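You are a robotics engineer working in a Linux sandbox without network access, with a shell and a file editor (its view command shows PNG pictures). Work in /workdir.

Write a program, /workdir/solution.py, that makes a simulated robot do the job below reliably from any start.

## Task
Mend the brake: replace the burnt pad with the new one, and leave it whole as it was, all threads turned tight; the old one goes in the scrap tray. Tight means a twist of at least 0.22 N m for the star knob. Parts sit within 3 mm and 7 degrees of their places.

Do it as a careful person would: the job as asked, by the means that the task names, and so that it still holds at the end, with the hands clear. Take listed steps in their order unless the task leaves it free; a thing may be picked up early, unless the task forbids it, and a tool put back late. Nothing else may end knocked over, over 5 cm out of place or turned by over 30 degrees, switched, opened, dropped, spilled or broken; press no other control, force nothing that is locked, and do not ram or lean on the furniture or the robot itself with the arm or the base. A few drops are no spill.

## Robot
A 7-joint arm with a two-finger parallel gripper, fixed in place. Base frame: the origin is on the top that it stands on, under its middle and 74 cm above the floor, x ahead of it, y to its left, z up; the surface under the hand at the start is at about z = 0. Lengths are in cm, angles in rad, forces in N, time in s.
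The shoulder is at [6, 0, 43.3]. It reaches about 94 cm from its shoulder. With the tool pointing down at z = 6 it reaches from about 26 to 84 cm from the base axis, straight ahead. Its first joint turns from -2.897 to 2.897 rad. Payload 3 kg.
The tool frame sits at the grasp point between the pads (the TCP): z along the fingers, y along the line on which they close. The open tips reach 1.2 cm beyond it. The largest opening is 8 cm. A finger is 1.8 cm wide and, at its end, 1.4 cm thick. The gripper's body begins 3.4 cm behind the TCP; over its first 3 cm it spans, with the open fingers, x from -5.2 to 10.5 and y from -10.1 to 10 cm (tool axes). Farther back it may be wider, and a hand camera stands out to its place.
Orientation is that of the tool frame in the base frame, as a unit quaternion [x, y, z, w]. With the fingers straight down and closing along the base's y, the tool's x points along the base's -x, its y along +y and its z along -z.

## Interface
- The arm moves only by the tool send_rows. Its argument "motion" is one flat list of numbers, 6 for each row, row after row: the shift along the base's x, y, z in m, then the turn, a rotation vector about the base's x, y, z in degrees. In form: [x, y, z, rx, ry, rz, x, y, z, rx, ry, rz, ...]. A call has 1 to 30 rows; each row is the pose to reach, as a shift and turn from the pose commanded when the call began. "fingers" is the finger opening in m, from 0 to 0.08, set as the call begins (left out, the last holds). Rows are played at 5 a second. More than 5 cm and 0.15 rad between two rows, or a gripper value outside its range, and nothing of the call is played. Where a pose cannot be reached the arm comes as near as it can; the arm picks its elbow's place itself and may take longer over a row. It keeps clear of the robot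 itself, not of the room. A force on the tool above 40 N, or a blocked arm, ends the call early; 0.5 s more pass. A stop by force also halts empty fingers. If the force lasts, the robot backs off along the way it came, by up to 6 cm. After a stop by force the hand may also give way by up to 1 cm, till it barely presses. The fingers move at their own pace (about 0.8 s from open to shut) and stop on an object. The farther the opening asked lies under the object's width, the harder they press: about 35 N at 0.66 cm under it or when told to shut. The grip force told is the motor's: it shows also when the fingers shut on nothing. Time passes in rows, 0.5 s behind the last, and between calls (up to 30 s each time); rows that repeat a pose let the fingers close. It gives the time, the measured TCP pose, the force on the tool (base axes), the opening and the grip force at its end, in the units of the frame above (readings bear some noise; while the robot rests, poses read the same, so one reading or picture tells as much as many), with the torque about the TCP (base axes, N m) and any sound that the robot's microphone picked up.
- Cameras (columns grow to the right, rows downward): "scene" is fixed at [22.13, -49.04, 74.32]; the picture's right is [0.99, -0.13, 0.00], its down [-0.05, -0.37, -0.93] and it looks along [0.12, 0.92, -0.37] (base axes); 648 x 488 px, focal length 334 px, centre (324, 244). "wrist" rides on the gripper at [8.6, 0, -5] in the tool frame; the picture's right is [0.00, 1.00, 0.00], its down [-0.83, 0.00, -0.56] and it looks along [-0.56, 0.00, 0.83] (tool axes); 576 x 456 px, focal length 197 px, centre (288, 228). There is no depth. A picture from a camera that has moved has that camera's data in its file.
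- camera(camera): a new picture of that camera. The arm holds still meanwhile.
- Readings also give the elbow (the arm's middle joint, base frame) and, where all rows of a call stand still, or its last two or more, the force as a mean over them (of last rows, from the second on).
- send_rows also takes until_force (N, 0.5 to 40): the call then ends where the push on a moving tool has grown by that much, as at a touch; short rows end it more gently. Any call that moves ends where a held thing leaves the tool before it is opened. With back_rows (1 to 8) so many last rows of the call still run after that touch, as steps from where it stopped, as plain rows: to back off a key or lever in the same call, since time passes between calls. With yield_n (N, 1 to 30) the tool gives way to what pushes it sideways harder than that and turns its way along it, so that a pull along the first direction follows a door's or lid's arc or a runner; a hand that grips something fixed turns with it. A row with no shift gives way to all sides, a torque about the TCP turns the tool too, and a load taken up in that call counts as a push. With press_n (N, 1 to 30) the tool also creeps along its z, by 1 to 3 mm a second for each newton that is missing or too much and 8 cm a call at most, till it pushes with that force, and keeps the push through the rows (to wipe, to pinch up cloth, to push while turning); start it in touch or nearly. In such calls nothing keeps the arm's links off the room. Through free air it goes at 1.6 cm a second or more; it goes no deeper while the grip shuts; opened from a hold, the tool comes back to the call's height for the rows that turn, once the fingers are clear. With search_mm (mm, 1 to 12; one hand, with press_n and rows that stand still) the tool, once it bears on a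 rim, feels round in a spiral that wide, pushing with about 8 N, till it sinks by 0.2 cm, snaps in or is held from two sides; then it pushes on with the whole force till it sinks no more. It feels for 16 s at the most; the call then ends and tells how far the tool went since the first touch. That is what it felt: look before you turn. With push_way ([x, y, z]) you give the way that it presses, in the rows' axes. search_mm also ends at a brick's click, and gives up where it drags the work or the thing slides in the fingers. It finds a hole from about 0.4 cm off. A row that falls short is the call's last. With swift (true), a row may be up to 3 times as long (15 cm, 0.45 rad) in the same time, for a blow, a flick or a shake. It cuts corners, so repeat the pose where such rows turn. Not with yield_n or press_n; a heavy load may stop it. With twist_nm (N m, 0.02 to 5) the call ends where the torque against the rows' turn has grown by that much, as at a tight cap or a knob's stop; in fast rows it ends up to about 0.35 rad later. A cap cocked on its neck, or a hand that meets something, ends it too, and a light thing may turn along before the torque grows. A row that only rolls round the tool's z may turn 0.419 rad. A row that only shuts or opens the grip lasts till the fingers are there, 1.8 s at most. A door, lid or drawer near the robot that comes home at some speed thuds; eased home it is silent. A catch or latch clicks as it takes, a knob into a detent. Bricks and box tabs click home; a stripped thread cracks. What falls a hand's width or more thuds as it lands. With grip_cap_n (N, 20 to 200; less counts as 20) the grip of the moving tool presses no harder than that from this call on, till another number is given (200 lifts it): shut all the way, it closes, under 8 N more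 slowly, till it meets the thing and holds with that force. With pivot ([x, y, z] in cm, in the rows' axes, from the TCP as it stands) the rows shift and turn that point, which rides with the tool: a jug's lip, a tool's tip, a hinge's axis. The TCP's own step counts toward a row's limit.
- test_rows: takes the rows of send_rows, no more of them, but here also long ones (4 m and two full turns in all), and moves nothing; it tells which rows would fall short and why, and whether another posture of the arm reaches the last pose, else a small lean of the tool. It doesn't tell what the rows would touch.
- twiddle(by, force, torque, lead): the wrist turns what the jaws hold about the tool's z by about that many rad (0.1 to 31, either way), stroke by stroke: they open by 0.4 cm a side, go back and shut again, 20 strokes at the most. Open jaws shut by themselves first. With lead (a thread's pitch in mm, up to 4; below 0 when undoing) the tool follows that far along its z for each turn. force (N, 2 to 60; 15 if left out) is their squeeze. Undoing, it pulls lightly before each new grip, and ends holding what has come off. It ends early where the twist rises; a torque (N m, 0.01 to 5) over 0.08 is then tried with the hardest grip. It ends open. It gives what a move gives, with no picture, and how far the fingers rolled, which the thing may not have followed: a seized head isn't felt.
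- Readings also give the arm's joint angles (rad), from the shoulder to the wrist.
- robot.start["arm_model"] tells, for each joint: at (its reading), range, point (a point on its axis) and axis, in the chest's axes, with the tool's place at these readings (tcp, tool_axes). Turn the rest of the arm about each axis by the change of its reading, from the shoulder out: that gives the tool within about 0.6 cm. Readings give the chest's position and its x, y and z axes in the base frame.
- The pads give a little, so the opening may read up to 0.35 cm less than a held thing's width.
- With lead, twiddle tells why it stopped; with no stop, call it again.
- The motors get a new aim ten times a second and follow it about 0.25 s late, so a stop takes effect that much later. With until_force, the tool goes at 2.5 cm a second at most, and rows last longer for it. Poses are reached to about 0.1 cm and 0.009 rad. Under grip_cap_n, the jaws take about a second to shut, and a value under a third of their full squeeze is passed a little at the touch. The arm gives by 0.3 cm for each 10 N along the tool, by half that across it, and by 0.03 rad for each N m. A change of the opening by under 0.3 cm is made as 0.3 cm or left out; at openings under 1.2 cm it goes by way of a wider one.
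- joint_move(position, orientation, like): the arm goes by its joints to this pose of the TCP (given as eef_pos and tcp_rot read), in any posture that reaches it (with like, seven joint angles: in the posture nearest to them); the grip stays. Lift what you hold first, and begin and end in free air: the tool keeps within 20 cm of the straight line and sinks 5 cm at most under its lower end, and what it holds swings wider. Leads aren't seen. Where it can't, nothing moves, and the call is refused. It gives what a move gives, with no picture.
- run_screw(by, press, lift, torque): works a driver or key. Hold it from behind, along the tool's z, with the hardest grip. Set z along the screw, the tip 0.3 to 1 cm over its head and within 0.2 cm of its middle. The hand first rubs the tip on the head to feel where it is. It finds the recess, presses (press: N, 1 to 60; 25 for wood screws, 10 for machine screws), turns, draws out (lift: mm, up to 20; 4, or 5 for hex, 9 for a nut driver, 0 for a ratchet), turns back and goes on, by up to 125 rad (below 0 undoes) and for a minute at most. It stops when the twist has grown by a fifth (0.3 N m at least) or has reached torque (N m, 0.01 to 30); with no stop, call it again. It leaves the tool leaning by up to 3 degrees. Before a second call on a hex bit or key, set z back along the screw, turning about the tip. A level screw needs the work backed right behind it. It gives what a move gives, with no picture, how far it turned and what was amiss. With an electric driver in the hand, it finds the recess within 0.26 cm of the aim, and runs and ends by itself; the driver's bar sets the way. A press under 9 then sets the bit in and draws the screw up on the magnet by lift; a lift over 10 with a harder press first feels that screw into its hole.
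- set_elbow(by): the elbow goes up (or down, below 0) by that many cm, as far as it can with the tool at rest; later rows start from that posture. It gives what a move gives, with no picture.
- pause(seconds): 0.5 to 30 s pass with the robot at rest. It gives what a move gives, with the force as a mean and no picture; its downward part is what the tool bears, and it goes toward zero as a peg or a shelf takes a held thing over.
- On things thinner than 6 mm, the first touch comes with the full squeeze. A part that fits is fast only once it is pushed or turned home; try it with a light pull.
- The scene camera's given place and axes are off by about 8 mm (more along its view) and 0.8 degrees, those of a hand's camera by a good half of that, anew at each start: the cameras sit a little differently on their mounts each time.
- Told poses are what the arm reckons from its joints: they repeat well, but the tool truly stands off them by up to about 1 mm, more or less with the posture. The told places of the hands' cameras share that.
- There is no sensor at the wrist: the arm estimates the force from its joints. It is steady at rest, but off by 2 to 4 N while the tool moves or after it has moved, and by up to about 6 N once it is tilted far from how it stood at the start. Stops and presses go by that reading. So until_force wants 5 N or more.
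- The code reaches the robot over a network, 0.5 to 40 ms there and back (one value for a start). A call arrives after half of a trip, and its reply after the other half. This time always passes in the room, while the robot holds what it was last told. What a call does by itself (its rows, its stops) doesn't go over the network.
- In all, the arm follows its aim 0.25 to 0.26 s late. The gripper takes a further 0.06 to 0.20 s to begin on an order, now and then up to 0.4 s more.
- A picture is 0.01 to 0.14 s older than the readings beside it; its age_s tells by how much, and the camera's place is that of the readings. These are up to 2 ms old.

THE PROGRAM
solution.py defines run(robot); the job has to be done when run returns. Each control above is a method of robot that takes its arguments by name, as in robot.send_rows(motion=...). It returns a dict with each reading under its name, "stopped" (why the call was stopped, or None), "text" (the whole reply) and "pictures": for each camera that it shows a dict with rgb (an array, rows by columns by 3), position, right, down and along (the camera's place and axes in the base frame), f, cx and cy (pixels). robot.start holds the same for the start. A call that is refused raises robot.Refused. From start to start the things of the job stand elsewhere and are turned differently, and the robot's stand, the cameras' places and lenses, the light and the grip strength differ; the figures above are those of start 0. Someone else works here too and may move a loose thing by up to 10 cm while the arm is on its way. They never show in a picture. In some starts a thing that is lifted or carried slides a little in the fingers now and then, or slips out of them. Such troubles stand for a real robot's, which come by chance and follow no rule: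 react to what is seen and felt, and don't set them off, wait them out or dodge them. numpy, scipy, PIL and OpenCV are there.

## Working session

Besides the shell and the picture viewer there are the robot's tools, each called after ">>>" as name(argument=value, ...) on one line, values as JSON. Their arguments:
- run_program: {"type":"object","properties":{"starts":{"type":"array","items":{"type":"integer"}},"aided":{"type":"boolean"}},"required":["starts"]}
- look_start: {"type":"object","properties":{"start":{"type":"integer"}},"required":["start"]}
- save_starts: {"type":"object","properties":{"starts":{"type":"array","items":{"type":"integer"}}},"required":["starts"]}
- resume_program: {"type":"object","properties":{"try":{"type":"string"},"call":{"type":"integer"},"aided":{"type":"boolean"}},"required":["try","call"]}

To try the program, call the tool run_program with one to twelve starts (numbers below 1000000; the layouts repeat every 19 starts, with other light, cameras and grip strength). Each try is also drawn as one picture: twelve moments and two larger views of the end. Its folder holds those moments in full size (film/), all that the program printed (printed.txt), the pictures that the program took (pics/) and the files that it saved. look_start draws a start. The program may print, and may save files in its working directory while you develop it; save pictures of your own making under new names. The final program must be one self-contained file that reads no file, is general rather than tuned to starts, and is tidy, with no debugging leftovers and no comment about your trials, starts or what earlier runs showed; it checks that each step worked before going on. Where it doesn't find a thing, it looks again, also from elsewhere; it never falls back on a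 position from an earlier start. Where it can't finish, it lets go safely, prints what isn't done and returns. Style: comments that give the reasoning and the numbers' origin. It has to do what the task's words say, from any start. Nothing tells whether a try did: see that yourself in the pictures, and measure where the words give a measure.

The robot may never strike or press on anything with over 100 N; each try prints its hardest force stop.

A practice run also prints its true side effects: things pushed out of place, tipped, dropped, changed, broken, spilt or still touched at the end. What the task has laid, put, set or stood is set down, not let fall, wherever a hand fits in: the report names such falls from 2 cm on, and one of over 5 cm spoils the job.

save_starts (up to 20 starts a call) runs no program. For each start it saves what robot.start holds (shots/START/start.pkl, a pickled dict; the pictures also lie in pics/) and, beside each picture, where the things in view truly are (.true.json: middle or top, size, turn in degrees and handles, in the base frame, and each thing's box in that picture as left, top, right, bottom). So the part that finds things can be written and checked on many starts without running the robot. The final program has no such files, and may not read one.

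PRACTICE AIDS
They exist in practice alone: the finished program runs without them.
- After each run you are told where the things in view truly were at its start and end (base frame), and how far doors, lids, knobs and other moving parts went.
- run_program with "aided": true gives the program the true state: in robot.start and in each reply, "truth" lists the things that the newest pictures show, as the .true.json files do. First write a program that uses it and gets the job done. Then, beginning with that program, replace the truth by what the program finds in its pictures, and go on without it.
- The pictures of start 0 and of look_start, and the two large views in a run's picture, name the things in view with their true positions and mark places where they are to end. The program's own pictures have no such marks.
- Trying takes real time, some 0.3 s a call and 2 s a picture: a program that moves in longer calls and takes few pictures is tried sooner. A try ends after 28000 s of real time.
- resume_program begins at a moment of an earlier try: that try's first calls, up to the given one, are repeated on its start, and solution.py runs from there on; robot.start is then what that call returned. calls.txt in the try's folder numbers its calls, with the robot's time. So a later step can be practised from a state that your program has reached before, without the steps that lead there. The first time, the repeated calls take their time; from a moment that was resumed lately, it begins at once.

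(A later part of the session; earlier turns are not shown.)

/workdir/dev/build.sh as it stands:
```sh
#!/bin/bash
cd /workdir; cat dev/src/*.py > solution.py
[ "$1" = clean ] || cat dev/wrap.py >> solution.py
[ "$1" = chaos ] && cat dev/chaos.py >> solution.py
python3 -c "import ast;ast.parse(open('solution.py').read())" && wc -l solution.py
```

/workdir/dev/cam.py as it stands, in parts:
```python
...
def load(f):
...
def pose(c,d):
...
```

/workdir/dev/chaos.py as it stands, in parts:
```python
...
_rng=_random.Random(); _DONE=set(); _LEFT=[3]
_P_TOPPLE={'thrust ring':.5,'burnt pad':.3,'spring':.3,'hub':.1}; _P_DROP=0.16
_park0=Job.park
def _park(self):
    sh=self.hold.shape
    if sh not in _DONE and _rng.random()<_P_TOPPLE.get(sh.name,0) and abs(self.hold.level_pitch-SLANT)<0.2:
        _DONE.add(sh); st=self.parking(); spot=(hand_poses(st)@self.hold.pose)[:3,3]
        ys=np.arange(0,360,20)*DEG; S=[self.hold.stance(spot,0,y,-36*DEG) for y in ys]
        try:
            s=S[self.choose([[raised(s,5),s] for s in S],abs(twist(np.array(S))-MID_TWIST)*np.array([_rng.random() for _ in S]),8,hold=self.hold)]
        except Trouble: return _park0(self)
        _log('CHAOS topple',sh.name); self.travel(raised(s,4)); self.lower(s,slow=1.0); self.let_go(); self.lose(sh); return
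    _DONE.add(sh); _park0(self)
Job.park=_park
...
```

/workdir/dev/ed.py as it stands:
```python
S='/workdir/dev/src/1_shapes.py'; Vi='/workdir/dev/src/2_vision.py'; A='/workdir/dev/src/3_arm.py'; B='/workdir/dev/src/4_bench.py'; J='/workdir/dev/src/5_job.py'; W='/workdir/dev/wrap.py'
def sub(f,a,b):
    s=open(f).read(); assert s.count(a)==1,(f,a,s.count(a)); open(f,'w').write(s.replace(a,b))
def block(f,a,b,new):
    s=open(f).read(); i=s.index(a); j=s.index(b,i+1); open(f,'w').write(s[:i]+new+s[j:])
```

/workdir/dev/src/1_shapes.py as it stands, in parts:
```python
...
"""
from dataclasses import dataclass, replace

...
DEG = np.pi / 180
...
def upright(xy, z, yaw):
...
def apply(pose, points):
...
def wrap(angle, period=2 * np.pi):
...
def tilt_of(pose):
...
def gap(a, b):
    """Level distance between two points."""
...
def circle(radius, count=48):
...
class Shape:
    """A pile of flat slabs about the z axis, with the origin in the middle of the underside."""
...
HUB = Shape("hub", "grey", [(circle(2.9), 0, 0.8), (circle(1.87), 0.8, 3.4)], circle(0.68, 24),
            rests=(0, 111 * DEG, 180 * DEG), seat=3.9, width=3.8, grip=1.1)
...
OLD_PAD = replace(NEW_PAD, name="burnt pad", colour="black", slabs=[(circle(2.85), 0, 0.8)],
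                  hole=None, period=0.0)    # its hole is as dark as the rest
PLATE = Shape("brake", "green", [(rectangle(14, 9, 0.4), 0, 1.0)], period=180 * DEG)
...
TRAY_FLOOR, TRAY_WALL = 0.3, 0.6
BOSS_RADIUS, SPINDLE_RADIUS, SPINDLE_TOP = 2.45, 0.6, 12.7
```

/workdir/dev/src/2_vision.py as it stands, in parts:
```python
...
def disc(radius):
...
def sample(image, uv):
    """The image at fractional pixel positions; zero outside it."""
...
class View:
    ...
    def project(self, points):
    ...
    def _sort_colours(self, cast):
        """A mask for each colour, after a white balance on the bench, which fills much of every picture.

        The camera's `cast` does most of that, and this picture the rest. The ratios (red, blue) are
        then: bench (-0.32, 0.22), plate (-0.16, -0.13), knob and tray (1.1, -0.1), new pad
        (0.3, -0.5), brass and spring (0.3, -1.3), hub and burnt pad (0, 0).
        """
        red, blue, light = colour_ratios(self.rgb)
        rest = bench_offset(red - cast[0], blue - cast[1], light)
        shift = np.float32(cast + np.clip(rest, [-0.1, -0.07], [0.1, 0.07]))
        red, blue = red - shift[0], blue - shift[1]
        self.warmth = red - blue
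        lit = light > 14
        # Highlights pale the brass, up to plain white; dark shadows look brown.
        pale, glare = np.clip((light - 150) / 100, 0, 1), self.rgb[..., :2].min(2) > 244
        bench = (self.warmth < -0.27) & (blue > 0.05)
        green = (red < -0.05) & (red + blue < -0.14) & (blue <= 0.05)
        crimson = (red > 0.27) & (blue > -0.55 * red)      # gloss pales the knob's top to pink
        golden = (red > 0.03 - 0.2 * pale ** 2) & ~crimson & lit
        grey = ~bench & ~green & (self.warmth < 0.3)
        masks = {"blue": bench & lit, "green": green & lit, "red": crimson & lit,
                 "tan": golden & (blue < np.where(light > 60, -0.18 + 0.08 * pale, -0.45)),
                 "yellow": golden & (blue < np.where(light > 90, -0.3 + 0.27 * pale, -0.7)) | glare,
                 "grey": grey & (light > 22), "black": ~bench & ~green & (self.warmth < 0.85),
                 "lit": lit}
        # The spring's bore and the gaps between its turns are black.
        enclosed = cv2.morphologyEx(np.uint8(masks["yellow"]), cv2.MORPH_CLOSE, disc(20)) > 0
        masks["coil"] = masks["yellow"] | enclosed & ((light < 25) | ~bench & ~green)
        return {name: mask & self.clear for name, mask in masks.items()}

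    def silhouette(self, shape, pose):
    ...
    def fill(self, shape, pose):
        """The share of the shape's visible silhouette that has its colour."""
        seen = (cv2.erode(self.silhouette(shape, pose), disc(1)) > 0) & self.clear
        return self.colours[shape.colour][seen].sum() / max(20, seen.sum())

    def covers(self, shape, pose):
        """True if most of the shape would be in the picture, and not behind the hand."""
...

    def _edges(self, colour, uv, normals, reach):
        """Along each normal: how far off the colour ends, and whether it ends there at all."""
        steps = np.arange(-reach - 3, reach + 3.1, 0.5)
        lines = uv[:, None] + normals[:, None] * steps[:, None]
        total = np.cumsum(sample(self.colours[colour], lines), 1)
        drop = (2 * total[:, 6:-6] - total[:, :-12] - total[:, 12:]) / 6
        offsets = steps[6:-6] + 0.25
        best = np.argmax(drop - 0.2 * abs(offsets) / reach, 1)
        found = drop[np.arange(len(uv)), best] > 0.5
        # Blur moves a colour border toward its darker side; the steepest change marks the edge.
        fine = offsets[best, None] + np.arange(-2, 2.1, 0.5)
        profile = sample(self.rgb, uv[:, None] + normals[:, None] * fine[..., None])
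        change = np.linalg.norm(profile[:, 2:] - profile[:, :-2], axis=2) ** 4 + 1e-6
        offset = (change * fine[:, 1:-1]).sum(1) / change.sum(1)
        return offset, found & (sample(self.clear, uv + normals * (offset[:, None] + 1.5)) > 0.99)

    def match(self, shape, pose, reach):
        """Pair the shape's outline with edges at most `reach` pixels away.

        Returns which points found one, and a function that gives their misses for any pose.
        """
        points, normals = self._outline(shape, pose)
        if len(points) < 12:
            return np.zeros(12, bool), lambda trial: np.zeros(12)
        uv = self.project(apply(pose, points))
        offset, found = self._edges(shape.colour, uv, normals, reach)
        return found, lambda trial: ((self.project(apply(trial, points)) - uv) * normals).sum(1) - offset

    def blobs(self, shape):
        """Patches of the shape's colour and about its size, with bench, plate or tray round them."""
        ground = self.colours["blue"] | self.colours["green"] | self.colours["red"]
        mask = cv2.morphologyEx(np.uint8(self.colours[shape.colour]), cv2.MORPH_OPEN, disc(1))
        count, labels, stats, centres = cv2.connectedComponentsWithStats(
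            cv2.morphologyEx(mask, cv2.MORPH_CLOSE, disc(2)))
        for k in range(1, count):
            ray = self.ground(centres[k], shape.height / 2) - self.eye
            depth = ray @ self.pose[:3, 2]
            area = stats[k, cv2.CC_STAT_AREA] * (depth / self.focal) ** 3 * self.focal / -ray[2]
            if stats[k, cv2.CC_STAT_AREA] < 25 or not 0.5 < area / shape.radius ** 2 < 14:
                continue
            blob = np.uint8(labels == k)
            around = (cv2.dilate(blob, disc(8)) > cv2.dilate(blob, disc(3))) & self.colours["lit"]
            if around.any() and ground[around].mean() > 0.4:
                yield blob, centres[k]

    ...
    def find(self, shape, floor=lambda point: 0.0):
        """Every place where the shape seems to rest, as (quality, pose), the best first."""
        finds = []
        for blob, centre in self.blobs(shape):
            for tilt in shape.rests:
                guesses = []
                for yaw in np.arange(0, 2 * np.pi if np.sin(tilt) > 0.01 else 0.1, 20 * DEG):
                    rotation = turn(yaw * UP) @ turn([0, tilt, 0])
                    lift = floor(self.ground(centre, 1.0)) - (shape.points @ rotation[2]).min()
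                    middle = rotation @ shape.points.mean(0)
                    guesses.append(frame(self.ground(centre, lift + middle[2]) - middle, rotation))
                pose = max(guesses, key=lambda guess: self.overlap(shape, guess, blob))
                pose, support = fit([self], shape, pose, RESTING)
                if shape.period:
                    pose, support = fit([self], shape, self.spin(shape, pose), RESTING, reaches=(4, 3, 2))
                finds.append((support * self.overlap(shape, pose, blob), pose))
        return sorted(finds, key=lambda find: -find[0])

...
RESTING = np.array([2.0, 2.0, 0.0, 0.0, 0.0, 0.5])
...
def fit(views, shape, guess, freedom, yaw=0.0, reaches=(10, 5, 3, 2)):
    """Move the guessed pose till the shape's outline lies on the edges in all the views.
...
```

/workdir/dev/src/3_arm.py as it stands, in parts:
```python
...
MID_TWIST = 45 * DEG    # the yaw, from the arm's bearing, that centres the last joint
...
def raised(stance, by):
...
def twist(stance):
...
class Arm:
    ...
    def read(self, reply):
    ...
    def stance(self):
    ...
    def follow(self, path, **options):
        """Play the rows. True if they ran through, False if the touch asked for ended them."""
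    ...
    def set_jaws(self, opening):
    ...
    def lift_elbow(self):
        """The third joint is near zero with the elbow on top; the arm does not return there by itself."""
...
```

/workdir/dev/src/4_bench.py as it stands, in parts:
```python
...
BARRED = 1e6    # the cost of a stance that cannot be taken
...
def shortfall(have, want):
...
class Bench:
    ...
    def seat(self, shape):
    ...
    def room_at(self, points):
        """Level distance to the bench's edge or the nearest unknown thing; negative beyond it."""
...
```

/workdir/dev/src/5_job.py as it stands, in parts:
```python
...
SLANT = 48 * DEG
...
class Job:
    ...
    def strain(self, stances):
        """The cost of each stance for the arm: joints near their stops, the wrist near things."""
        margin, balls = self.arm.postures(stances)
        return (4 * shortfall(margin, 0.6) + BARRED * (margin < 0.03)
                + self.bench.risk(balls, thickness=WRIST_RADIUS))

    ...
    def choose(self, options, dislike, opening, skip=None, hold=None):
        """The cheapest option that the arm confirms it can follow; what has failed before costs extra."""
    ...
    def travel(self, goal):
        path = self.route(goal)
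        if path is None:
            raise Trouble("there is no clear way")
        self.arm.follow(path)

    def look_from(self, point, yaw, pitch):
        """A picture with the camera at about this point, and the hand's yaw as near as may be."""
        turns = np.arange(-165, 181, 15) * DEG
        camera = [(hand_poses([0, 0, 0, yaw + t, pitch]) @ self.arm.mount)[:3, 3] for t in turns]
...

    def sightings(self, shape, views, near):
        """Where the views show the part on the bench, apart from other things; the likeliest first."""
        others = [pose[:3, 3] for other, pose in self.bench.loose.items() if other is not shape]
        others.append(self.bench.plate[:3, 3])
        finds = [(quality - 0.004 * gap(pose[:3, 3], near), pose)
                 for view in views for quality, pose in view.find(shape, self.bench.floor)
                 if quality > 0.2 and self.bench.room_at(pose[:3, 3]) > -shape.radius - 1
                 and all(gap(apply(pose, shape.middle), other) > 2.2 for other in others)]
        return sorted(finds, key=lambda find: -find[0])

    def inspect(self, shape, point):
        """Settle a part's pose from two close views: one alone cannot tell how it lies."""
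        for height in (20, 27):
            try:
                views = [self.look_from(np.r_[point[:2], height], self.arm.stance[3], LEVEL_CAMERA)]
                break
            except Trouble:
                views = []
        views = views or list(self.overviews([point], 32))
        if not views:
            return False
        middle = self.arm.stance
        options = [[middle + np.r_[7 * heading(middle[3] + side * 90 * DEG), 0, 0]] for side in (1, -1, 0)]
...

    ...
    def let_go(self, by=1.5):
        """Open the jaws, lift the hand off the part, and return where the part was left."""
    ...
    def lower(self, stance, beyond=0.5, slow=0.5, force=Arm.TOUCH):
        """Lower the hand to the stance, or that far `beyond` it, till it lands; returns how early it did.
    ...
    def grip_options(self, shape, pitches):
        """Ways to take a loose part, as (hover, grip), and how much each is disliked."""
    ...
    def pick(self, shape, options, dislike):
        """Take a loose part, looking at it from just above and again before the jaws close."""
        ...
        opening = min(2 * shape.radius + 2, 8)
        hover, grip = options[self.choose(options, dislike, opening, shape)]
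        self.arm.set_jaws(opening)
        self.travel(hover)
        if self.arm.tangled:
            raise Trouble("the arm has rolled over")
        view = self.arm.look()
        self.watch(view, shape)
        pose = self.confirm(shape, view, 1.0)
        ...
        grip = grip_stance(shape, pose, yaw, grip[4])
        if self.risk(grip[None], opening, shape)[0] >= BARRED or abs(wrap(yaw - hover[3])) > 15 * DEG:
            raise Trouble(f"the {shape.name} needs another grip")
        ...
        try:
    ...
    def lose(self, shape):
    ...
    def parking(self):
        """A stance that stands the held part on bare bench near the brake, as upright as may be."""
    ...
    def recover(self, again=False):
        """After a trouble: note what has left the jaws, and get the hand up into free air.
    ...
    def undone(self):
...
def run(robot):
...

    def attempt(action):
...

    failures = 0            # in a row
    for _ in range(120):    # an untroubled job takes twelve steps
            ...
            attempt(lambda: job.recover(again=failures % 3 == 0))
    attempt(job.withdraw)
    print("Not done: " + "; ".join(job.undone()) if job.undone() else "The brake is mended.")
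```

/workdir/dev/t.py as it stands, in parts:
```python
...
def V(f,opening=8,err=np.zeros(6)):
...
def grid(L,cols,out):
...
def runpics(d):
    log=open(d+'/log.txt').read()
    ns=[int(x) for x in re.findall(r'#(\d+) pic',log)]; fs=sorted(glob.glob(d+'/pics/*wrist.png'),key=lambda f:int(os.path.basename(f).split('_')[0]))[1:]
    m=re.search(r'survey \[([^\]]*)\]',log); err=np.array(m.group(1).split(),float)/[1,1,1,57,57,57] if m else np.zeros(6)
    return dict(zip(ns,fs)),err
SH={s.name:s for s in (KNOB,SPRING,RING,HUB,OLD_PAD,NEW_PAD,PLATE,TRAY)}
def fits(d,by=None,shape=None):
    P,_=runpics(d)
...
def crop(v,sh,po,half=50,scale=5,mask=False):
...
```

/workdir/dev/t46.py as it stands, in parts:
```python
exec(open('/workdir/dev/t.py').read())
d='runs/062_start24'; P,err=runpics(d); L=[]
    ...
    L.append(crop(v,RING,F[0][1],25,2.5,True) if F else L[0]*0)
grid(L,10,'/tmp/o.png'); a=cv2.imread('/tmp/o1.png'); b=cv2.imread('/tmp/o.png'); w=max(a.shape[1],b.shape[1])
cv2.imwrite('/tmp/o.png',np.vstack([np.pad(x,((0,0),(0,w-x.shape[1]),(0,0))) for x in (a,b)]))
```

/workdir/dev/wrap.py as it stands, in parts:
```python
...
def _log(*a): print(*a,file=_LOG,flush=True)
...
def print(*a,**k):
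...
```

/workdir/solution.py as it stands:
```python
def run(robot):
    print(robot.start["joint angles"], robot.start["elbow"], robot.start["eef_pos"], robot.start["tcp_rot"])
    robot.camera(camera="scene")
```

```bash
cd /workdir; cat > /tmp/e.py <<'E'
exec(open('/workdir/dev/ed.py').read())
sub(J,'''        self.arm.follow(path)

    def look_from''','''        self.arm.follow(path)
        if goal[4] > SLANT - 5 * DEG:   # the forearm is low then, and its room was reckoned with the elbow up
            self.arm.lift_elbow()

    def look_from''')
C='/workdir/dev/chaos.py'
block(C,"        _DONE.add(sh); st=self.parking()","    _DONE.add(sh); _park0","""        _DONE.add(sh); _park0(self); left=_LEFT[0]; _LEFT[0]=0
        try:
            self.pick(sh,*self.grip_options(sh,[-24*DEG])); spot=(self.arm.pose@self.hold.pose)[:3,3]
            S=[self.hold.stance(spot,z,self.arm.stance[3]+y,60*DEG) for y in np.arange(-60,61,20)*DEG for z in (0,.3,.6,1)]
            s=S[self.choose([[raised(s,5),s] for s in S],np.array([10*s[2]+_rng.random() for s in S]),6,hold=self.hold)]
            _log('CHAOS topple',sh.name); self.travel(raised(s,4)); self.lower(s,beyond=0,slow=1.0); self.let_go(); self.lose(sh)
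        finally: _LEFT[0]=left
        return
""")
sub(C,"{'thrust ring':.5,'burnt pad':.3,'spring':.3,'hub':.1}","{'thrust ring':.7,'burnt pad':.1,'spring':.3,'hub':.4}")
E
python3 /tmp/e.py; awk 'length>110' dev/src/*; dev/build.sh chaos
```

```text
1896 solution.py
```

>>> run_program(starts=[2077,2078,2079,2080,2081,2082,2083,2084,2085,2086], aided=true)

```text
start 2077: the program ran to its end; ended at 1219 s after 568 calls; force stops 0; side effects: none; picture: runs/066_start2077/film.png
truly, at the start (base frame, cm): new pad middle [27.1, -46.0, 0.5], turned -83.0 degrees; brake hub middle [31.5, -39.2, 5.6], turned 135.0 degrees; brass thrust ring middle [31.5, -39.2, 7.7], turned 135.0 degrees; yellow spring middle [31.5, -39.2, 9.8], turned 135.0 degrees; star knob middle [31.5, -39.2, 12.6], turned 135.0 degrees; burnt pad middle [31.5, -39.2, 3.4], turned 135.0 degrees; scrap tray top [9.2, -23.3, 0.3], turned -45.0 degrees
truly, at the end (base frame, cm): new pad middle [31.5, -39.3, 3.4], turned -45.0 degrees; brake hub middle [31.4, -39.2, 5.6], turned 106.0 degrees; brass thrust ring middle [31.5, -39.3, 7.7], turned 78.0 degrees; yellow spring middle [31.5, -39.3, 9.8], turned -134.0 degrees; star knob middle [31.5, -39.2, 12.6], turned 76.0 degrees; burnt pad middle [9.0, -23.8, 0.9], turned -115.0 degrees; scrap tray top [9.2, -23.3, 0.3], turned -45.0 degrees; scrap tray middle [9.2, -23.3, 1.5], turned 135.0 degrees; leaflet middle [17.4, -75.0, 13.3], turned 137.0 degrees
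The brake is mended.

start 2078: the program ran to its end; ended at 1256 s after 760 calls; force stops 0; side effects: none; picture: runs/066_start2078/film.png
truly, at the start (base frame, cm): new pad middle [49.6, 45.4, 0.5], turned 165.0 degrees; brake hub middle [46.3, 24.4, 5.6], turned -135.0 degrees; brass thrust ring middle [46.3, 24.4, 7.7], turned -135.0 degrees; yellow spring middle [46.3, 24.4, 9.8], turned -135.0 degrees; star knob middle [46.3, 24.4, 12.6], turned -135.0 degrees; burnt pad middle [46.3, 24.4, 3.4], turned -135.0 degrees; scrap tray top [30.4, 2.1, 0.3], turned 45.0 degrees; scrap tray middle [30.4, 2.1, 1.5], turned -135.0 degrees
truly, at the end (base frame, cm): new pad middle [49.6, 45.4, 0.5], turned 165.0 degrees; brake hub middle [22.2, 3.8, 2.4], turned 115.0 degrees; brass thrust ring middle [35.0, 37.2, 0.5], turned 165.0 degrees; yellow spring middle [48.6, -7.6, 1.6], turned -142.0 degrees; star knob middle [38.0, 17.7, 1.3], turned -107.0 degrees; burnt pad middle [46.4, 24.4, 3.5], turned -135.0 degrees; scrap tray top [29.8, 0.5, 0.3], turned 54.0 degrees; leaflet middle [81.8, 21.8, 13.3], turned -148.0 degrees
Not done: the burnt pad is still on the brake

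start 2079: the program ran to its end; ended at 863 s after 454 calls; force stops 0; side effects: none; picture: runs/066_start2079/film.png
truly, at the start (base frame, cm): new pad middle [15.6, 68.4, 0.5], turned -23.0 degrees; brake hub middle [20.5, 55.0, 5.6], turned -90.0 degrees; brass thrust ring middle [20.5, 55.0, 7.7], turned -90.0 degrees; yellow spring middle [20.5, 55.0, 9.8], turned -90.0 degrees; star knob middle [20.5, 55.0, 12.6], turned -90.0 degrees; burnt pad middle [20.5, 55.0, 3.4], turned -90.0 degrees; scrap tray top [25.0, 28.0, 0.3], turned 90.0 degrees; scrap tray middle [25.0, 28.0, 1.5], turned -90.0 degrees
truly, at the end (base frame, cm): new pad middle [20.4, 55.0, 3.5], turned -91.0 degrees; brake hub middle [20.5, 55.0, 5.6], turned -89.0 degrees; brass thrust ring middle [3.1, 51.5, 1.6], turned 76.0 degrees; yellow spring middle [12.6, 39.8, 1.6], turned -90.0 degrees; star knob middle [39.5, 37.4, 1.3], turned 120.0 degrees; burnt pad middle [24.9, 28.0, 0.9], turned 126.0 degrees; scrap tray top [25.0, 28.0, 0.3], turned 90.0 degrees; scrap tray middle [25.0, 28.0, 1.5], turned -90.0 degrees
Not done: the thrust ring is not fitted; the spring is not fitted; the star knob is not fitted

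start 2080: the program ran to its end; ended at 1310 s after 618 calls; force stops 0; side effects: none; picture: runs/066_start2080/film.png
truly, at the start (base frame, cm): new pad middle [4.1, 70.1, 0.5], turned -57.0 degrees; brake hub middle [20.5, 55.0, 5.6], turned -90.0 degrees; brass thrust ring middle [20.5, 55.0, 7.7], turned -90.0 degrees; yellow spring middle [20.5, 55.0, 9.8], turned -90.0 degrees; star knob middle [20.5, 55.0, 12.6], turned -90.0 degrees; burnt pad middle [20.5, 55.0, 3.4], turned -90.0 degrees; scrap tray top [25.0, 28.0, 0.3], turned 90.0 degrees; scrap tray middle [25.0, 28.0, 1.5], turned -90.0 degrees; leaflet middle [54.8, 69.6, 13.3], turned -88.0 degrees
truly, at the end (base frame, cm): brake hub middle [20.5, 55.0, 5.6], turned -90.0 degrees; yellow spring middle [20.6, 55.0, 9.8], turned 170.0 degrees; star knob middle [20.5, 55.0, 12.6], turned -152.0 degrees; burnt pad middle [25.0, 28.1, 0.9], turned 30.0 degrees; scrap tray top [25.0, 28.0, 0.3], turned 90.0 degrees; leaflet middle [54.8, 69.6, 13.3], turned -88.0 degrees; scrap tray middle [25.0, 28.0, 1.5], turned -90.0 degrees
The brake is mended.

start 2081: the program ran to its end; ended at 1093 s after 438 calls; force stops 0; side effects: none; picture: runs/066_start2081/film.png
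truly, at the start (base frame, cm): new pad middle [18.5, 71.7, 0.5], turned 33.0 degrees; brake hub middle [20.5, 50.0, 5.6], turned -90.0 degrees; brass thrust ring middle [20.5, 50.0, 7.7], turned -90.0 degrees; yellow spring middle [20.5, 50.0, 9.8], turned -90.0 degrees; star knob middle [20.5, 50.0, 12.6], turned -90.0 degrees; burnt pad middle [20.5, 50.0, 3.4], turned -90.0 degrees; scrap tray top [25.0, 23.0, 0.3], turned 90.0 degrees
truly, at the end (base frame, cm): new pad middle [20.5, 50.0, 3.4], turned 0.0 degrees; brake hub middle [20.5, 50.0, 5.6], turned -90.0 degrees; yellow spring middle [20.5, 50.0, 9.8], turned 104.0 degrees; star knob middle [20.5, 50.0, 12.6], turned -95.0 degrees; burnt pad middle [25.8, 23.1, 0.9], turned 41.0 degrees; scrap tray top [25.0, 23.0, 0.3], turned 90.0 degrees; leaflet middle [51.4, 65.9, 13.3], turned -81.0 degrees; scrap tray middle [25.0, 23.0, 1.5], turned -90.0 degrees
The brake is mended.

start 2082: the program ran to its end; ended at 1988 s after 1114 calls; force stops 1, the hardest at 48 N; side effects: none; picture: runs/066_start2082/film.png
truly, at the start (base frame, cm): new pad middle [66.9, -4.5, 0.5], turned -175.0 degrees; brake hub middle [45.0, -10.5, 5.6], turned -180.0 degrees; brass thrust ring middle [45.0, -10.5, 7.7], turned -180.0 degrees; yellow spring middle [45.0, -10.5, 9.8], turned -180.0 degrees; star knob middle [45.0, -10.5, 12.6], turned -180.0 degrees; burnt pad middle [45.0, -10.5, 3.4], turned -180.0 degrees; scrap tray top [18.0, -15.0, 0.3], turned 0.0 degrees
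truly, at the end (base frame, cm): new pad middle [45.0, -10.5, 3.4], turned 179.0 degrees; brake hub middle [45.0, -10.5, 5.6], turned -120.0 degrees; brass thrust ring middle [45.0, -10.5, 7.7], turned -136.0 degrees; yellow spring middle [45.1, -10.5, 9.8], turned -61.0 degrees; star knob middle [45.0, -10.5, 12.6], turned -155.0 degrees; burnt pad middle [18.6, -15.9, 0.9], turned -123.0 degrees; scrap tray top [18.0, -15.0, 0.3], turned 0.0 degrees; leaflet middle [63.2, -33.8, 13.3], turned 168.0 degrees; scrap tray middle [18.0, -15.0, 1.5], turned 180.0 degrees
The brake is mended.

start 2083: the program ran to its end; ended at 1055 s after 460 calls; force stops 0; side effects: none; picture: runs/066_start2083/film.png
truly, at the start (base frame, cm): new pad middle [29.9, 48.6, 0.5], turned 122.0 degrees; brake hub middle [10.5, 50.0, 5.6], turned -90.0 degrees; brass thrust ring middle [10.5, 50.0, 7.7], turned -90.0 degrees; yellow spring middle [10.5, 50.0, 9.8], turned -90.0 degrees; star knob middle [10.5, 50.0, 12.6], turned -90.0 degrees; scrap tray top [15.0, 23.0, 0.3], turned 90.0 degrees
truly, at the end (base frame, cm): brake hub middle [10.5, 50.0, 5.6], turned -90.0 degrees; yellow spring middle [10.4, 50.0, 9.8], turned -153.0 degrees; star knob middle [10.5, 50.0, 12.6], turned -138.0 degrees; burnt pad middle [14.9, 25.9, 0.9], turned -151.0 degrees; scrap tray top [14.9, 23.0, 0.3], turned 90.0 degrees; scrap tray middle [14.9, 23.0, 1.5], turned -90.0 degrees
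The brake is mended.

start 2084: the program ran to its end; ended at 1120 s after 531 calls; force stops 0; side effects: none; picture: runs/066_start2084/film.png
truly, at the start (base frame, cm): new pad middle [54.1, -9.8, 0.5], turned -31.0 degrees; brake hub middle [55.0, -20.5, 5.6], turned -180.0 degrees; brass thrust ring middle [55.0, -20.5, 7.7], turned -180.0 degrees; yellow spring middle [55.0, -20.5, 9.8], turned -180.0 degrees; star knob middle [55.0, -20.5, 12.6], turned -180.0 degrees; burnt pad middle [55.0, -20.5, 3.4], turned -180.0 degrees; scrap tray top [28.0, -25.0, 0.3], turned 0.0 degrees; scrap tray middle [28.0, -25.0, 1.5], turned 180.0 degrees
truly, at the end (base frame, cm): new pad middle [55.0, -20.5, 3.4], turned 1.0 degrees; brake hub middle [55.0, -20.5, 5.6], turned 110.0 degrees; brass thrust ring middle [55.0, -20.5, 7.7], turned -179.0 degrees; yellow spring middle [55.0, -20.5, 9.8], turned -179.0 degrees; star knob middle [55.0, -20.5, 12.6], turned -10.0 degrees; burnt pad middle [28.0, -25.0, 0.9], turned 70.0 degrees; scrap tray top [28.0, -25.0, 0.3], turned 0.0 degrees; leaflet middle [80.7, -50.5, 13.3], turned 163.0 degrees; scrap tray middle [28.0, -25.0, 1.5], turned -180.0 degrees
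The brake is mended.

start 2085: the program ran to its end; ended at 1219 s after 563 calls; force stops 0; side effects: none; picture: runs/066_start2085/film.png
truly, at the start (base frame, cm): new pad middle [30.4, 18.6, 0.5], turned -138.0 degrees; brake hub middle [55.0, 15.5, 5.6], turned 0.0 degrees; brass thrust ring middle [55.0, 15.5, 7.7], turned 0.0 degrees; yellow spring middle [55.0, 15.5, 9.8], turned 0.0 degrees; star knob middle [55.0, 15.5, 12.6], turned 0.0 degrees; burnt pad middle [55.0, 15.5, 3.4], turned 0.0 degrees; scrap tray top [82.0, 20.0, 0.3], turned 180.0 degrees; leaflet middle [40.4, 50.2, 13.3], turned 18.0 degrees
truly, at the end (base frame, cm): new pad middle [55.1, 15.4, 3.4], turned 180.0 degrees; brake hub middle [55.0, 15.4, 5.6], turned 2.0 degrees; brass thrust ring middle [55.0, 15.4, 7.7], turned -75.0 degrees; yellow spring middle [55.1, 15.4, 9.8], turned 97.0 degrees; star knob middle [55.0, 15.5, 12.6], turned -94.0 degrees; burnt pad middle [82.0, 19.7, 0.9], turned -129.0 degrees; scrap tray top [82.0, 20.0, 0.3], turned 180.0 degrees; scrap tray middle [82.0, 20.0, 1.5], turned 0.0 degrees; leaflet middle [40.4, 50.2, 13.3], turned 18.0 degrees
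The brake is mended.

start 2086: the program ran to its end; ended at 1039 s after 441 calls; force stops 0; side effects: none; picture: runs/066_start2086/film.png
truly, at the start (base frame, cm): new pad middle [23.5, 52.3, 0.5], turned -3.0 degrees; brake hub middle [10.5, 55.0, 5.6], turned -90.0 degrees; brass thrust ring middle [10.5, 55.0, 7.7], turned -90.0 degrees; yellow spring middle [10.5, 55.0, 9.8], turned -90.0 degrees; star knob middle [10.5, 55.0, 12.6], turned -90.0 degrees; burnt pad middle [10.5, 55.0, 3.4], turned -90.0 degrees; scrap tray top [15.0, 28.0, 0.3], turned 90.0 degrees
truly, at the end (base frame, cm): new pad middle [10.5, 55.0, 3.4], turned 2.0 degrees; brake hub middle [10.5, 55.1, 5.6], turned 30.0 degrees; brass thrust ring middle [10.5, 55.0, 7.7], turned -15.0 degrees; yellow spring middle [10.5, 54.9, 9.8], turned 86.0 degrees; star knob middle [10.5, 55.0, 12.6], turned -155.0 degrees; burnt pad middle [15.3, 28.1, 0.9], turned -15.0 degrees; scrap tray top [15.0, 28.0, 0.3], turned 90.0 degrees; scrap tray middle [15.0, 28.0, 1.5], turned -90.0 degrees; leaflet middle [40.0, 83.3, 13.3], turned -79.0 degrees
The brake is mended.
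```

```bash
cd /workdir; dev/ch.sh 066; grep -h check_seat runs/066*/log.txt | awk '{print $2,$(NF-2)}' | sort | uniq -c
```

```text
start2077: nostance; topple ring; t90/90; drop burnt pad z17; t0/0; drop hub z18; t0/0; drop hub z10; t0/0; the ring is not where it was 0.43; t90/90; t0/0;
start2078: SLIP; t180/180; drop hub z18; NONE [22.2, 3.8, 2.4] y115.0 t111; nostance; NONE [22.2, 3.8, 2.4] y115.0 t111; the hub was not found 0.19; NONE [22.2, 3.8, 2.4] y115.0 t111; nostance; NONE [22.2, 3.8, 2.4] y115.0 t111; the hub was not found 0.21; untangle; NONE [22.2, 3.8, 2.4] y115.0 t111; the hub was not found 0.06; NONE [22.2, 3.8, 2.4] y115.0 t111; nostance; NONE [22.2, 3.8, 2.4] y115.0 t111; nostance; NONE [22.2, 3.8, 2.4] y115.0 t111; nostance; NONE [22.2, 3.8, 2.4] y115.0 t111; the hub was not found 0.18; NONE [22.2, 3.8, 2.4] y115.0 t111; nostance; NONE [22.2, 3.8, 2.4] y115.0 t111; the hub was not found 0.39; untangle; NONE [22.2, 3.8, 2.4] y115.0 t111; the hub was not found 0.39; NONE [22.2, 3.8, 2.4] y115.0 t111; nostance; NONE [22.2, 3.8, 2.4] y115.0 t111; the hub was not found 0.16;
start2079: topple ring; t90/90; topple hub; t111/111; drop new pad z19; t0/0; the hub is not where it was 0.41; t111/111; t0/0; nostance; untangle; nostance; untangle; nostance;
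start2080: topple ring; t0/180; topple burnt pad; t90/90; drop burnt pad z13; t0/180; drop spring z17; t90/90; drop spring z7; t90/90; SLIP; t90/90;
start2081: nostance; drop knob z15; t180/180; t0/0;
start2082: nostance; untangle; topple ring; t90/90; topple hub; NONE [61.9, 9.3, 2.4] y-81.0 t111; nostance; NONE [61.9, 9.3, 2.4] y-81.0 t111; the hub was not found 0.21; NONE [61.9, 9.3, 2.4] y-81.0 t111; the hub was not found 0.83; NONE [61.9, 9.3, 2.4] y-81.0 t111; the hub was not found 0.42; untangle; NONE [61.9, 9.3, 2.4] y-81.0 t111; the hub was not found 0.25; NONE [61.9, 9.3, 2.4] y-81.0 t111; the hub was not found 0.35; nostance; NONE [61.9, 9.3, 2.4] y-81.0 t111; the hub was not found 0.40; untangle; t111/111; drop burnt pad z17; t0/180; the force on the tool passed its limit at 48 N (the readings are from after the stop) 0.78; t0/0; drop knob z16; t0/0; SLIP; t180/180; drop knob z8; t180/180; t90/90;
start2083: SLIP; t0/0; drop ring z9; t0/0; drop spring z18; t90/90;
start2084: drop burnt pad z17; t12/6; drop burnt pad z12; t0/0; nostance; drop burnt pad z15; t5/0; SLIP; t0/0;
start2085: nostance; SLIP; t0/0; SLIP; t0/0; drop knob z18; t180/180; t90/90;
start2086: nostance; the hub is not where it was 0.41; t0/0; drop new pad z15; t0/0;
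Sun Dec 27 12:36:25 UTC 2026
      9 hub 5.6]
      9 new 3.5]
      8 spring 9.8]
      8 thrust 7.8]
```

```bash
cd /workdir; cat > dev/t47.py <<'E'
exec(open('/workdir/dev/t.py').read())
L=[]
for d in ('runs/066_start2078','runs/066_start2082'):
    P,err=runpics(d); log=open(d+'/log.txt').read()
    ns=re.findall(r'#(\d+) pic\n(?:[^\n]*\n){1,4}?   #(\d+) pic\n   inspect none TRUE \[([^\]]*)\]',log)
    for a,b,t in ns[:2]:
        t=np.array(eval(t)); vs=[V(P[int(n)],8,err) for n in (a,b)]
        for v in vs:
            F=[f for f in v.find(HUB) if gap(f[1][:3,3],t)<6]
            print(d[-4:],a,b,[('%.2f'%q,apply(p,HUB.middle),int(tilt_of(p)/DEG),'%.2f'%fit(vs,HUB,p,RESTING)[1]) for q,p in F[:3]])
            L.append(crop(v,HUB,F[0][1] if F else upright(t,0,0),52,1.5,True))
grid(L,8,'/tmp/o.png')
E
python3 dev/t47.py; grep -n "48 N (the" -B8 runs/066_start2082/log.txt | cut -c1-170 | head -14; tail -22 runs/066_start2079/log.txt | cut -c1-150
```

```text
2078 148 157 [('0.63', array([22.22,  3.82,  2.38]), 111, '0.67'), ('0.31', array([22.24,  3.96,  1.7 ]), 180, '0.26'), ('0.25', array([20.34,  3.13,  1.7 ]), 0, '0.21')]
2078 148 157 [('0.18', array([22.67,  4.01,  2.38]), 111, '0.29'), ('0.12', array([21.4 ,  4.48,  1.7 ]), 0, '0.26'), ('0.08', array([22.38,  4.77,  1.7 ]), 180, '0.27')]
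2078 170 174 []
2078 170 174 [('0.06', array([26.  ,  5.73,  2.38]), 111, '0.21'), ('0.02', array([26.14,  8.2 ,  1.7 ]), 0, '0.18'), ('0.01', array([25.96,  7.41,  1.7 ]), 180, '0.12')]
2082 245 250 [('0.14', array([61.95,  9.62,  2.38]), 111, '0.20'), ('0.07', array([62.1 ,  9.21,  1.7 ]), 0, '0.11'), ('0.02', array([61.23, 10.06,  1.7 ]), 180, '0.06')]
2082 245 250 [('0.09', array([61.58,  9.32,  2.38]), 111, '0.21'), ('0.05', array([62.03, 11.31,  1.7 ]), 0, '0.08'), ('0.03', array([61.92, 10.49,  1.7 ]), 180, '0.09')]
2082 259 269 []
2082 259 269 [('0.31', array([61.33,  9.07,  2.38]), 111, '0.29'), ('0.18', array([60.06,  8.47,  1.7 ]), 0, '0.22'), ('0.15', array([61.47,  8.65,  1.7 ]), 180, '0.13')]
476-   #649 pic
477-   inspect [39.67  0.13  0.4 ] y0.0 t0.0 TRUE [39.7, 0.1, 0.5] y-149.0 t180
478-scrap
479-pick burnt pad
480-   choose [39.54  0.    1.56] tw225 yaw-135 p-20 cost 1.17 (best 1.17) via z13
481-   #651 send_rows t1118 [47.92, -0.46, 11.06] F [-1.2, 2.3, -0.3] w 7.94 0.0   
482-   #655 pic
483-   confirm burnt pad [39.68 -0.05  0.4 ] y0.0 t0.0 s0.78 TRUE [39.7, 0.1, 0.5] y-149.0 t180
484:   #657 send_rows t1136 [40.36, 0.32, 5.73] F [-1.6, 1.0, -0.2] w 7.94 0.0  stopped in row 10: the force on the tool passed its limit at 48 N (the 
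485:TROUBLE stopped in row 10: the force on the tool passed its limit at 48 N (the readings are from after the stop); the commanded pose is now the measured one (last sup
pick thrust ring
TROUBLE there is no clear stance within reach (last support 0.82)
recover
   #436 pause t843 [9.3, 50.48, 18.54] F [0.8, -1.2, -0.6] w 7.96 0.0   
   #437 send_rows t844 [9.3, 50.48, 18.54] F [0.8, -1.2, -0.2] w 7.96 0.0   
untangle
   #440 joint_move t847 [9.52, 50.42, 43.99] F [-0.9, 0.3, -0.4] w 7.96 0.0   [ 1.42 -0.31  0.09  2.55 -0.01  0.45  0.04]
   #441 joint_move t848 [8.59, 39.93, 44.02] F [1.1, -0.3, 1.0] w 7.96 0.0   [ 1.49 -0.46  0.01  2.52  0.01  1.09 -0.01]
pick thrust ring
   choose [ 6.66 50.37 18.61] tw12 yaw101 p0 cost 0.26 (best 0.26) via z44
   #445 pic
TROUBLE there is no clear stance within reach (last support 0.82)
recover
   #446 pause t855 [6.68, 50.37, 18.61] F [0.1, -0.1, 1.4] w 7.96 0.1   
   #447 send_rows t856 [6.68, 50.37, 18.61] F [0.3, 0.0, 1.2] w 7.96 0.1   
pick thrust ring
TROUBLE there is no clear stance within reach (last support 0.82)
recover
   #450 pause t859 [6.68, 50.37, 18.61] F [0.1, 0.1, 1.4] w 7.96 0.1   
   #451 send_rows t860 [6.68, 50.37, 18.61] F [0.3, 0.0, 1.2] w 7.96 0.0   
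withdraw
END cpu 35
```

View /tmp/o.png

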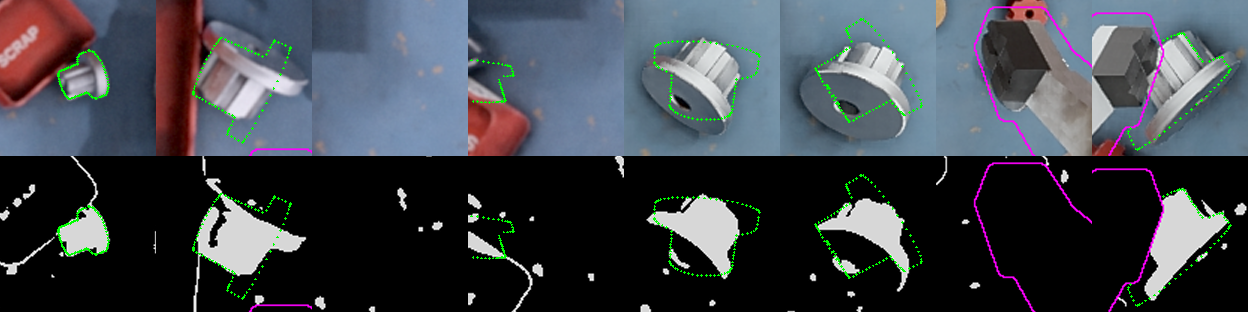

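```bash
cd /workdir; grep -h "  choose" runs/05[89]*/log.txt runs/06*/log.txt | sed 's/.* tw\(-\?[0-9]*\) .* p\(-\?[0-9]*\) .*/\1 \2/' | awk '$1<-95||$1>185{print int($1/5)*5,$2}' | sort -n | uniq -c | awk '{printf "%s×(%s,p%s) ",$1,$2,$3}'; echo; python3 -c "
import pickle;print(pickle.load(open('/workdir/shots/0/start.pkl','rb'))['arm_model']['range'])"; grep -n "inspect \|^park\|^slide\|^scrap\|^pick" runs/066_start2079/log.txt | head -20 | cut -c1-120
cat > dev/t48.py <<'E'
exec(open('/workdir/dev/t.py').read())
# pictures of toppled hubs: colour inside the true outline
C=[]
for d in ('runs/066_start2078','runs/066_start2082','runs/066_start2079'):
    P,err=runpics(d); lines=open(d+'/log.txt').read().split('\n'); pics=[]
    for l in lines:
        m=re.match(r'   #(\d+) pic',l)
        if m: pics.append(int(m.group(1)))
        m=re.match(r'   inspect .*TRUE \[([^\]]*)\] y\S* t111',l)
        if m: C.append((d,pics[-3:],np.array(eval(m.group(1))),[P[n] for n in pics[-3:]],err))
pickle.dump(C,open('/tmp/hub.pkl','wb')); print(len(C))
L=[]
for d,ns,t,fs,err in [C[0],C[2]]+[c for c in C if '2082' in c[0]][:1]+C[-1:]:
    for f in fs[1:]:
        v=V(f,8,err); c=np.int32(np.clip(v.project(t),52,[524,404])); sl=np.s_[c[1]-52:c[1]+52,c[0]-52:c[0]+52]
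        w=cv2.applyColorMap(np.uint8(np.clip((v.warmth[sl]+0.7)*255/1.0,0,255)),cv2.COLORMAP_TURBO)
        L.append(cv2.resize(np.vstack([v.rgb[sl][...,::-1].astype('u1'),w]),None,fx=1.5,fy=1.5))
bar=cv2.applyColorMap(np.tile(np.uint8(np.linspace(0,255,1248)),(16,1)),cv2.COLORMAP_TURBO); bar[:,::125]=0
cv2.imwrite('/tmp/o.png',np.vstack([np.hstack(L),bar]))
E
python3 dev/t48.py
```

```text
2×(-130,p34) 1×(-125,p34) 1×(-125,p35) 3×(-125,p48) 10×(-120,p48) 5×(-115,p48) 3×(-110,p34) 5×(-110,p48) 3×(-105,p34) 13×(-105,p48) 3×(-100,p48) 1×(-95,p48) 2×(185,p-10) 1×(185,p-20) 1×(185,p-24) 1×(190,p34) 1×(195,p-20) 2×(195,p-24) 1×(195,p34) 1×(200,p-28) 1×(205,p20) 1×(210,p34) 1×(215,p-28) 1×(215,p34) 1×(220,p-24) 1×(220,p20) 1×(225,p-20) 
[[-2.86234, 2.86234], [-1.72788, 1.72788], [-2.86234, 2.86234], [0.10472, 3.03687], [-2.86234, 2.86234], [-0.57596, 3.12414], [-3.64774, 2.07694]]
34:park
45:slide_off spring
57:park
67:slide_off thrust ring
79:park
89:pick thrust ring
111:inspect thrust ring
117:   inspect [ 3.04 51.42  1.6 ] y165.1 t90.0 TRUE [3.1, 51.5, 1.6] y76.0 t90
118:slide_off hub
131:park
142:pick hub
165:inspect hub
170:   inspect [42.47 29.03  2.38] y-103.8 t111.0 TRUE [42.7, 29.1, 2.4] y-141.0 t111
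171:slide_off burnt pad
186:park
196:scrap
197:pick burnt pad
217:pick new pad
243:inspect new pad
248:   inspect [13.94 64.35  0.45] y0.3 t0.0 TRUE [14.1, 64.5, 0.5] y-89.0 t0
40
```

View /tmp/o.png

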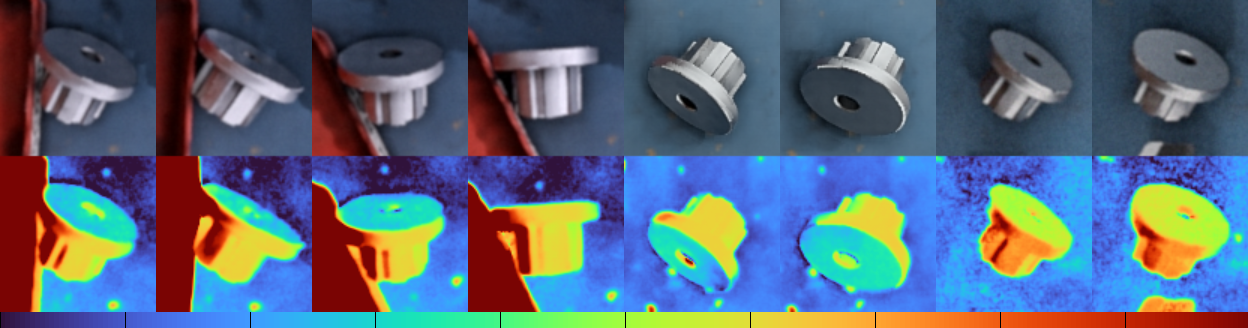

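```bash
cd /workdir; cat > /tmp/e.py <<'E'
exec(open('/workdir/dev/ed.py').read())
sub(Vi,'''        return {name: mask & self.clear for name, mask in masks.items()}
''','''        # The flat face of a toppled hub mirrors the bench, only paler.
        mirrored = cv2.morphologyEx(np.uint8(bench & (self.warmth > -0.47)), cv2.MORPH_OPEN, disc(2)) > 0
        masks["mirror"] = mirrored | ~bench & ~green & (self.warmth < 0.5) & (light > 22)
        return {name: mask & self.clear for name, mask in masks.items()}

    def mask(self, shape, tilt):
        return self.colours["mirror" if shape is HUB and np.sin(tilt) > 0.5 else shape.colour]
''')
sub(Vi,'return self.colours[shape.colour][seen].sum()','return self.mask(shape, tilt_of(pose))[seen].sum()')
sub(Vi,'def _edges(self, colour, uv, normals, reach):\n        """Along each normal: how far off the colour ends,','def _edges(self, mask, uv, normals, reach):\n        """Along each normal: how far off the mask ends,')
sub(Vi,'sample(self.colours[colour], lines)','sample(mask, lines)')
sub(Vi,'self._edges(shape.colour, uv, normals, reach)','self._edges(self.mask(shape, tilt_of(pose)), uv, normals, reach)')
sub(Vi,'def blobs(self, shape):','def blobs(self, shape, tilt):')
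sub(Vi,'cv2.morphologyEx(np.uint8(self.colours[shape.colour]), cv2.MORPH_OPEN, disc(1))','cv2.morphologyEx(np.uint8(self.mask(shape, tilt)), cv2.MORPH_OPEN, disc(1))')
sub(Vi,'''        for blob, centre in self.blobs(shape):
            for tilt in shape.rests:
''','''        for tilt in shape.rests:
            for blob, centre in self.blobs(shape, tilt):
''')
sub(S,'''BOSS_RADIUS, SPINDLE_RADIUS, SPINDLE_TOP = 2.45, 0.6, 12.7
''','''BOSS_RADIUS, SPINDLE_RADIUS, SPINDLE_TOP = 2.45, 0.6, 12.7
SPINDLE = Shape("spindle", "grey", [(circle(BOSS_RADIUS), PLATE.height, OLD_PAD.seat),
                                    (circle(SPINDLE_RADIUS), OLD_PAD.seat, SPINDLE_TOP)])
''')
block(J,'    def sightings(','    def inspect(','''    def sightings(self, shape, views, near):
        """Where the views show the part on the bench, the likeliest first; other parts are not mistaken for it."""
        others = [(other, pose) for other, pose in self.bench.loose.items() if other is not shape]
        others += [(part, self.bench.seat(part)) for part in [SPINDLE] + self.bench.stack]
        finds = []
        for view in views:
            taken = np.any([view.silhouette(*other) for other in others if view.covers(*other, 0.1)]
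                           + [~view.clear], 0)
            finds += [(quality - 0.004 * gap(pose[:3, 3], near), pose)
                      for quality, pose in view.find(shape, self.bench.floor)
                      if quality > 0.2 and self.bench.room_at(pose[:3, 3]) > -shape.radius - 1
                      and sample(taken, view.project(apply(pose, [shape.middle])))[0] < 0.5]
        return sorted(finds, key=lambda find: -find[0])

''')
sub(J,'''            taken = np.any([view.silhouette(*other) for other in others if view.covers(*other, 0.1)]
                           + [~view.clear], 0)
''','''            taken = np.any([view.silhouette(*other) for other in others], 0)
''')
sub(J,'"""Where the views show the part on the bench, the likeliest first; other parts are not mistaken for it."""','"""Where the views show the part on the bench, apart from other things; the likeliest first."""')
sub(J,'''        return (4 * shortfall(margin, 0.6) + BARRED * (margin < 0.03)
''','''        seam = abs(twist(stances) - MID_TWIST) > 170 * DEG     # a small step across it is a full turn
        return (4 * shortfall(margin, 0.6) + BARRED * ((margin < 0.03) | seam)
''')
sub(J,'abs(wrap(yaw - hover[3])) > 15 * DEG','abs(twist(grip) - twist(hover)) > 15 * DEG')
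sub(J,'''        hover, grip = options[self.choose(options, dislike, opening, shape)]
        self.arm.set_jaws(opening)
''','''        try:
            hover, grip = options[self.choose(options, dislike, opening, shape)]
        except Trouble:
            self.lose(shape)    # it may not lie as believed
            raise
        self.arm.set_jaws(opening)
''')
block(J,'    failures = 0            # in a row','    attempt(job.withdraw)','''    failures = Counter()    # at each stage of the job
    for _ in range(200):    # an untroubled job takes twelve steps
        stage = (len(job.bench.stack), job.sound, job.scrapped)
        if not job.undone() or failures[stage] == 12:
            break
        if not attempt(job.step):
            failures[stage] += 1
            attempt(lambda: job.recover(again=failures[stage] % 3 == 0))
''')
sub(S,'from dataclasses import','from collections import Counter\nfrom dataclasses import')
E
python3 /tmp/e.py; awk 'length>110' dev/src/*; cat > dev/t49.py <<'E'
exec(open('/workdir/dev/t.py').read())
L=[];out=[]
for d,ns,t,fs,err in pickle.load(open('/tmp/hub.pkl','rb')):
    vs=[V(f,8,err) for f in fs[1:]]
    if gap(vs[0].eye,t)>5: continue
    best=(0,None)
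    for v in vs:
        for q,p in v.find(HUB):
            if q>0.2 and gap(p[:3,3],t)<6:
                p,s=fit(vs,HUB,p,RESTING); best=max(best,(s,p),key=lambda x:x[0])
    out.append('%s:%.2f/%s'%(d[-2:],best[0],'-' if best[1] is None else '%d,%.1f'%(tilt_of(best[1])/DEG,gap(apply(best[1],HUB.middle),t))))
    if best[1] is not None: L.append(crop(vs[1],HUB,best[1],52,1.5,False))
print(' '.join(out)); grid(L[:16],8,'/tmp/o.png')
E
python3 dev/t49.py
```

```text
78:0.75/111,0.1 78:0.00/- 78:0.29/111,0.4 78:0.00/- 78:0.29/111,0.5 78:0.29/111,0.4 78:0.00/- 82:0.71/111,0.1 82:0.75/111,0.2 82:0.75/111,0.2 82:0.68/111,0.2 82:0.78/111,0.2 82:0.65/111,0.2 82:0.69/111,0.2 79:0.91/111,0.2 79:0.89/111,0.2
```

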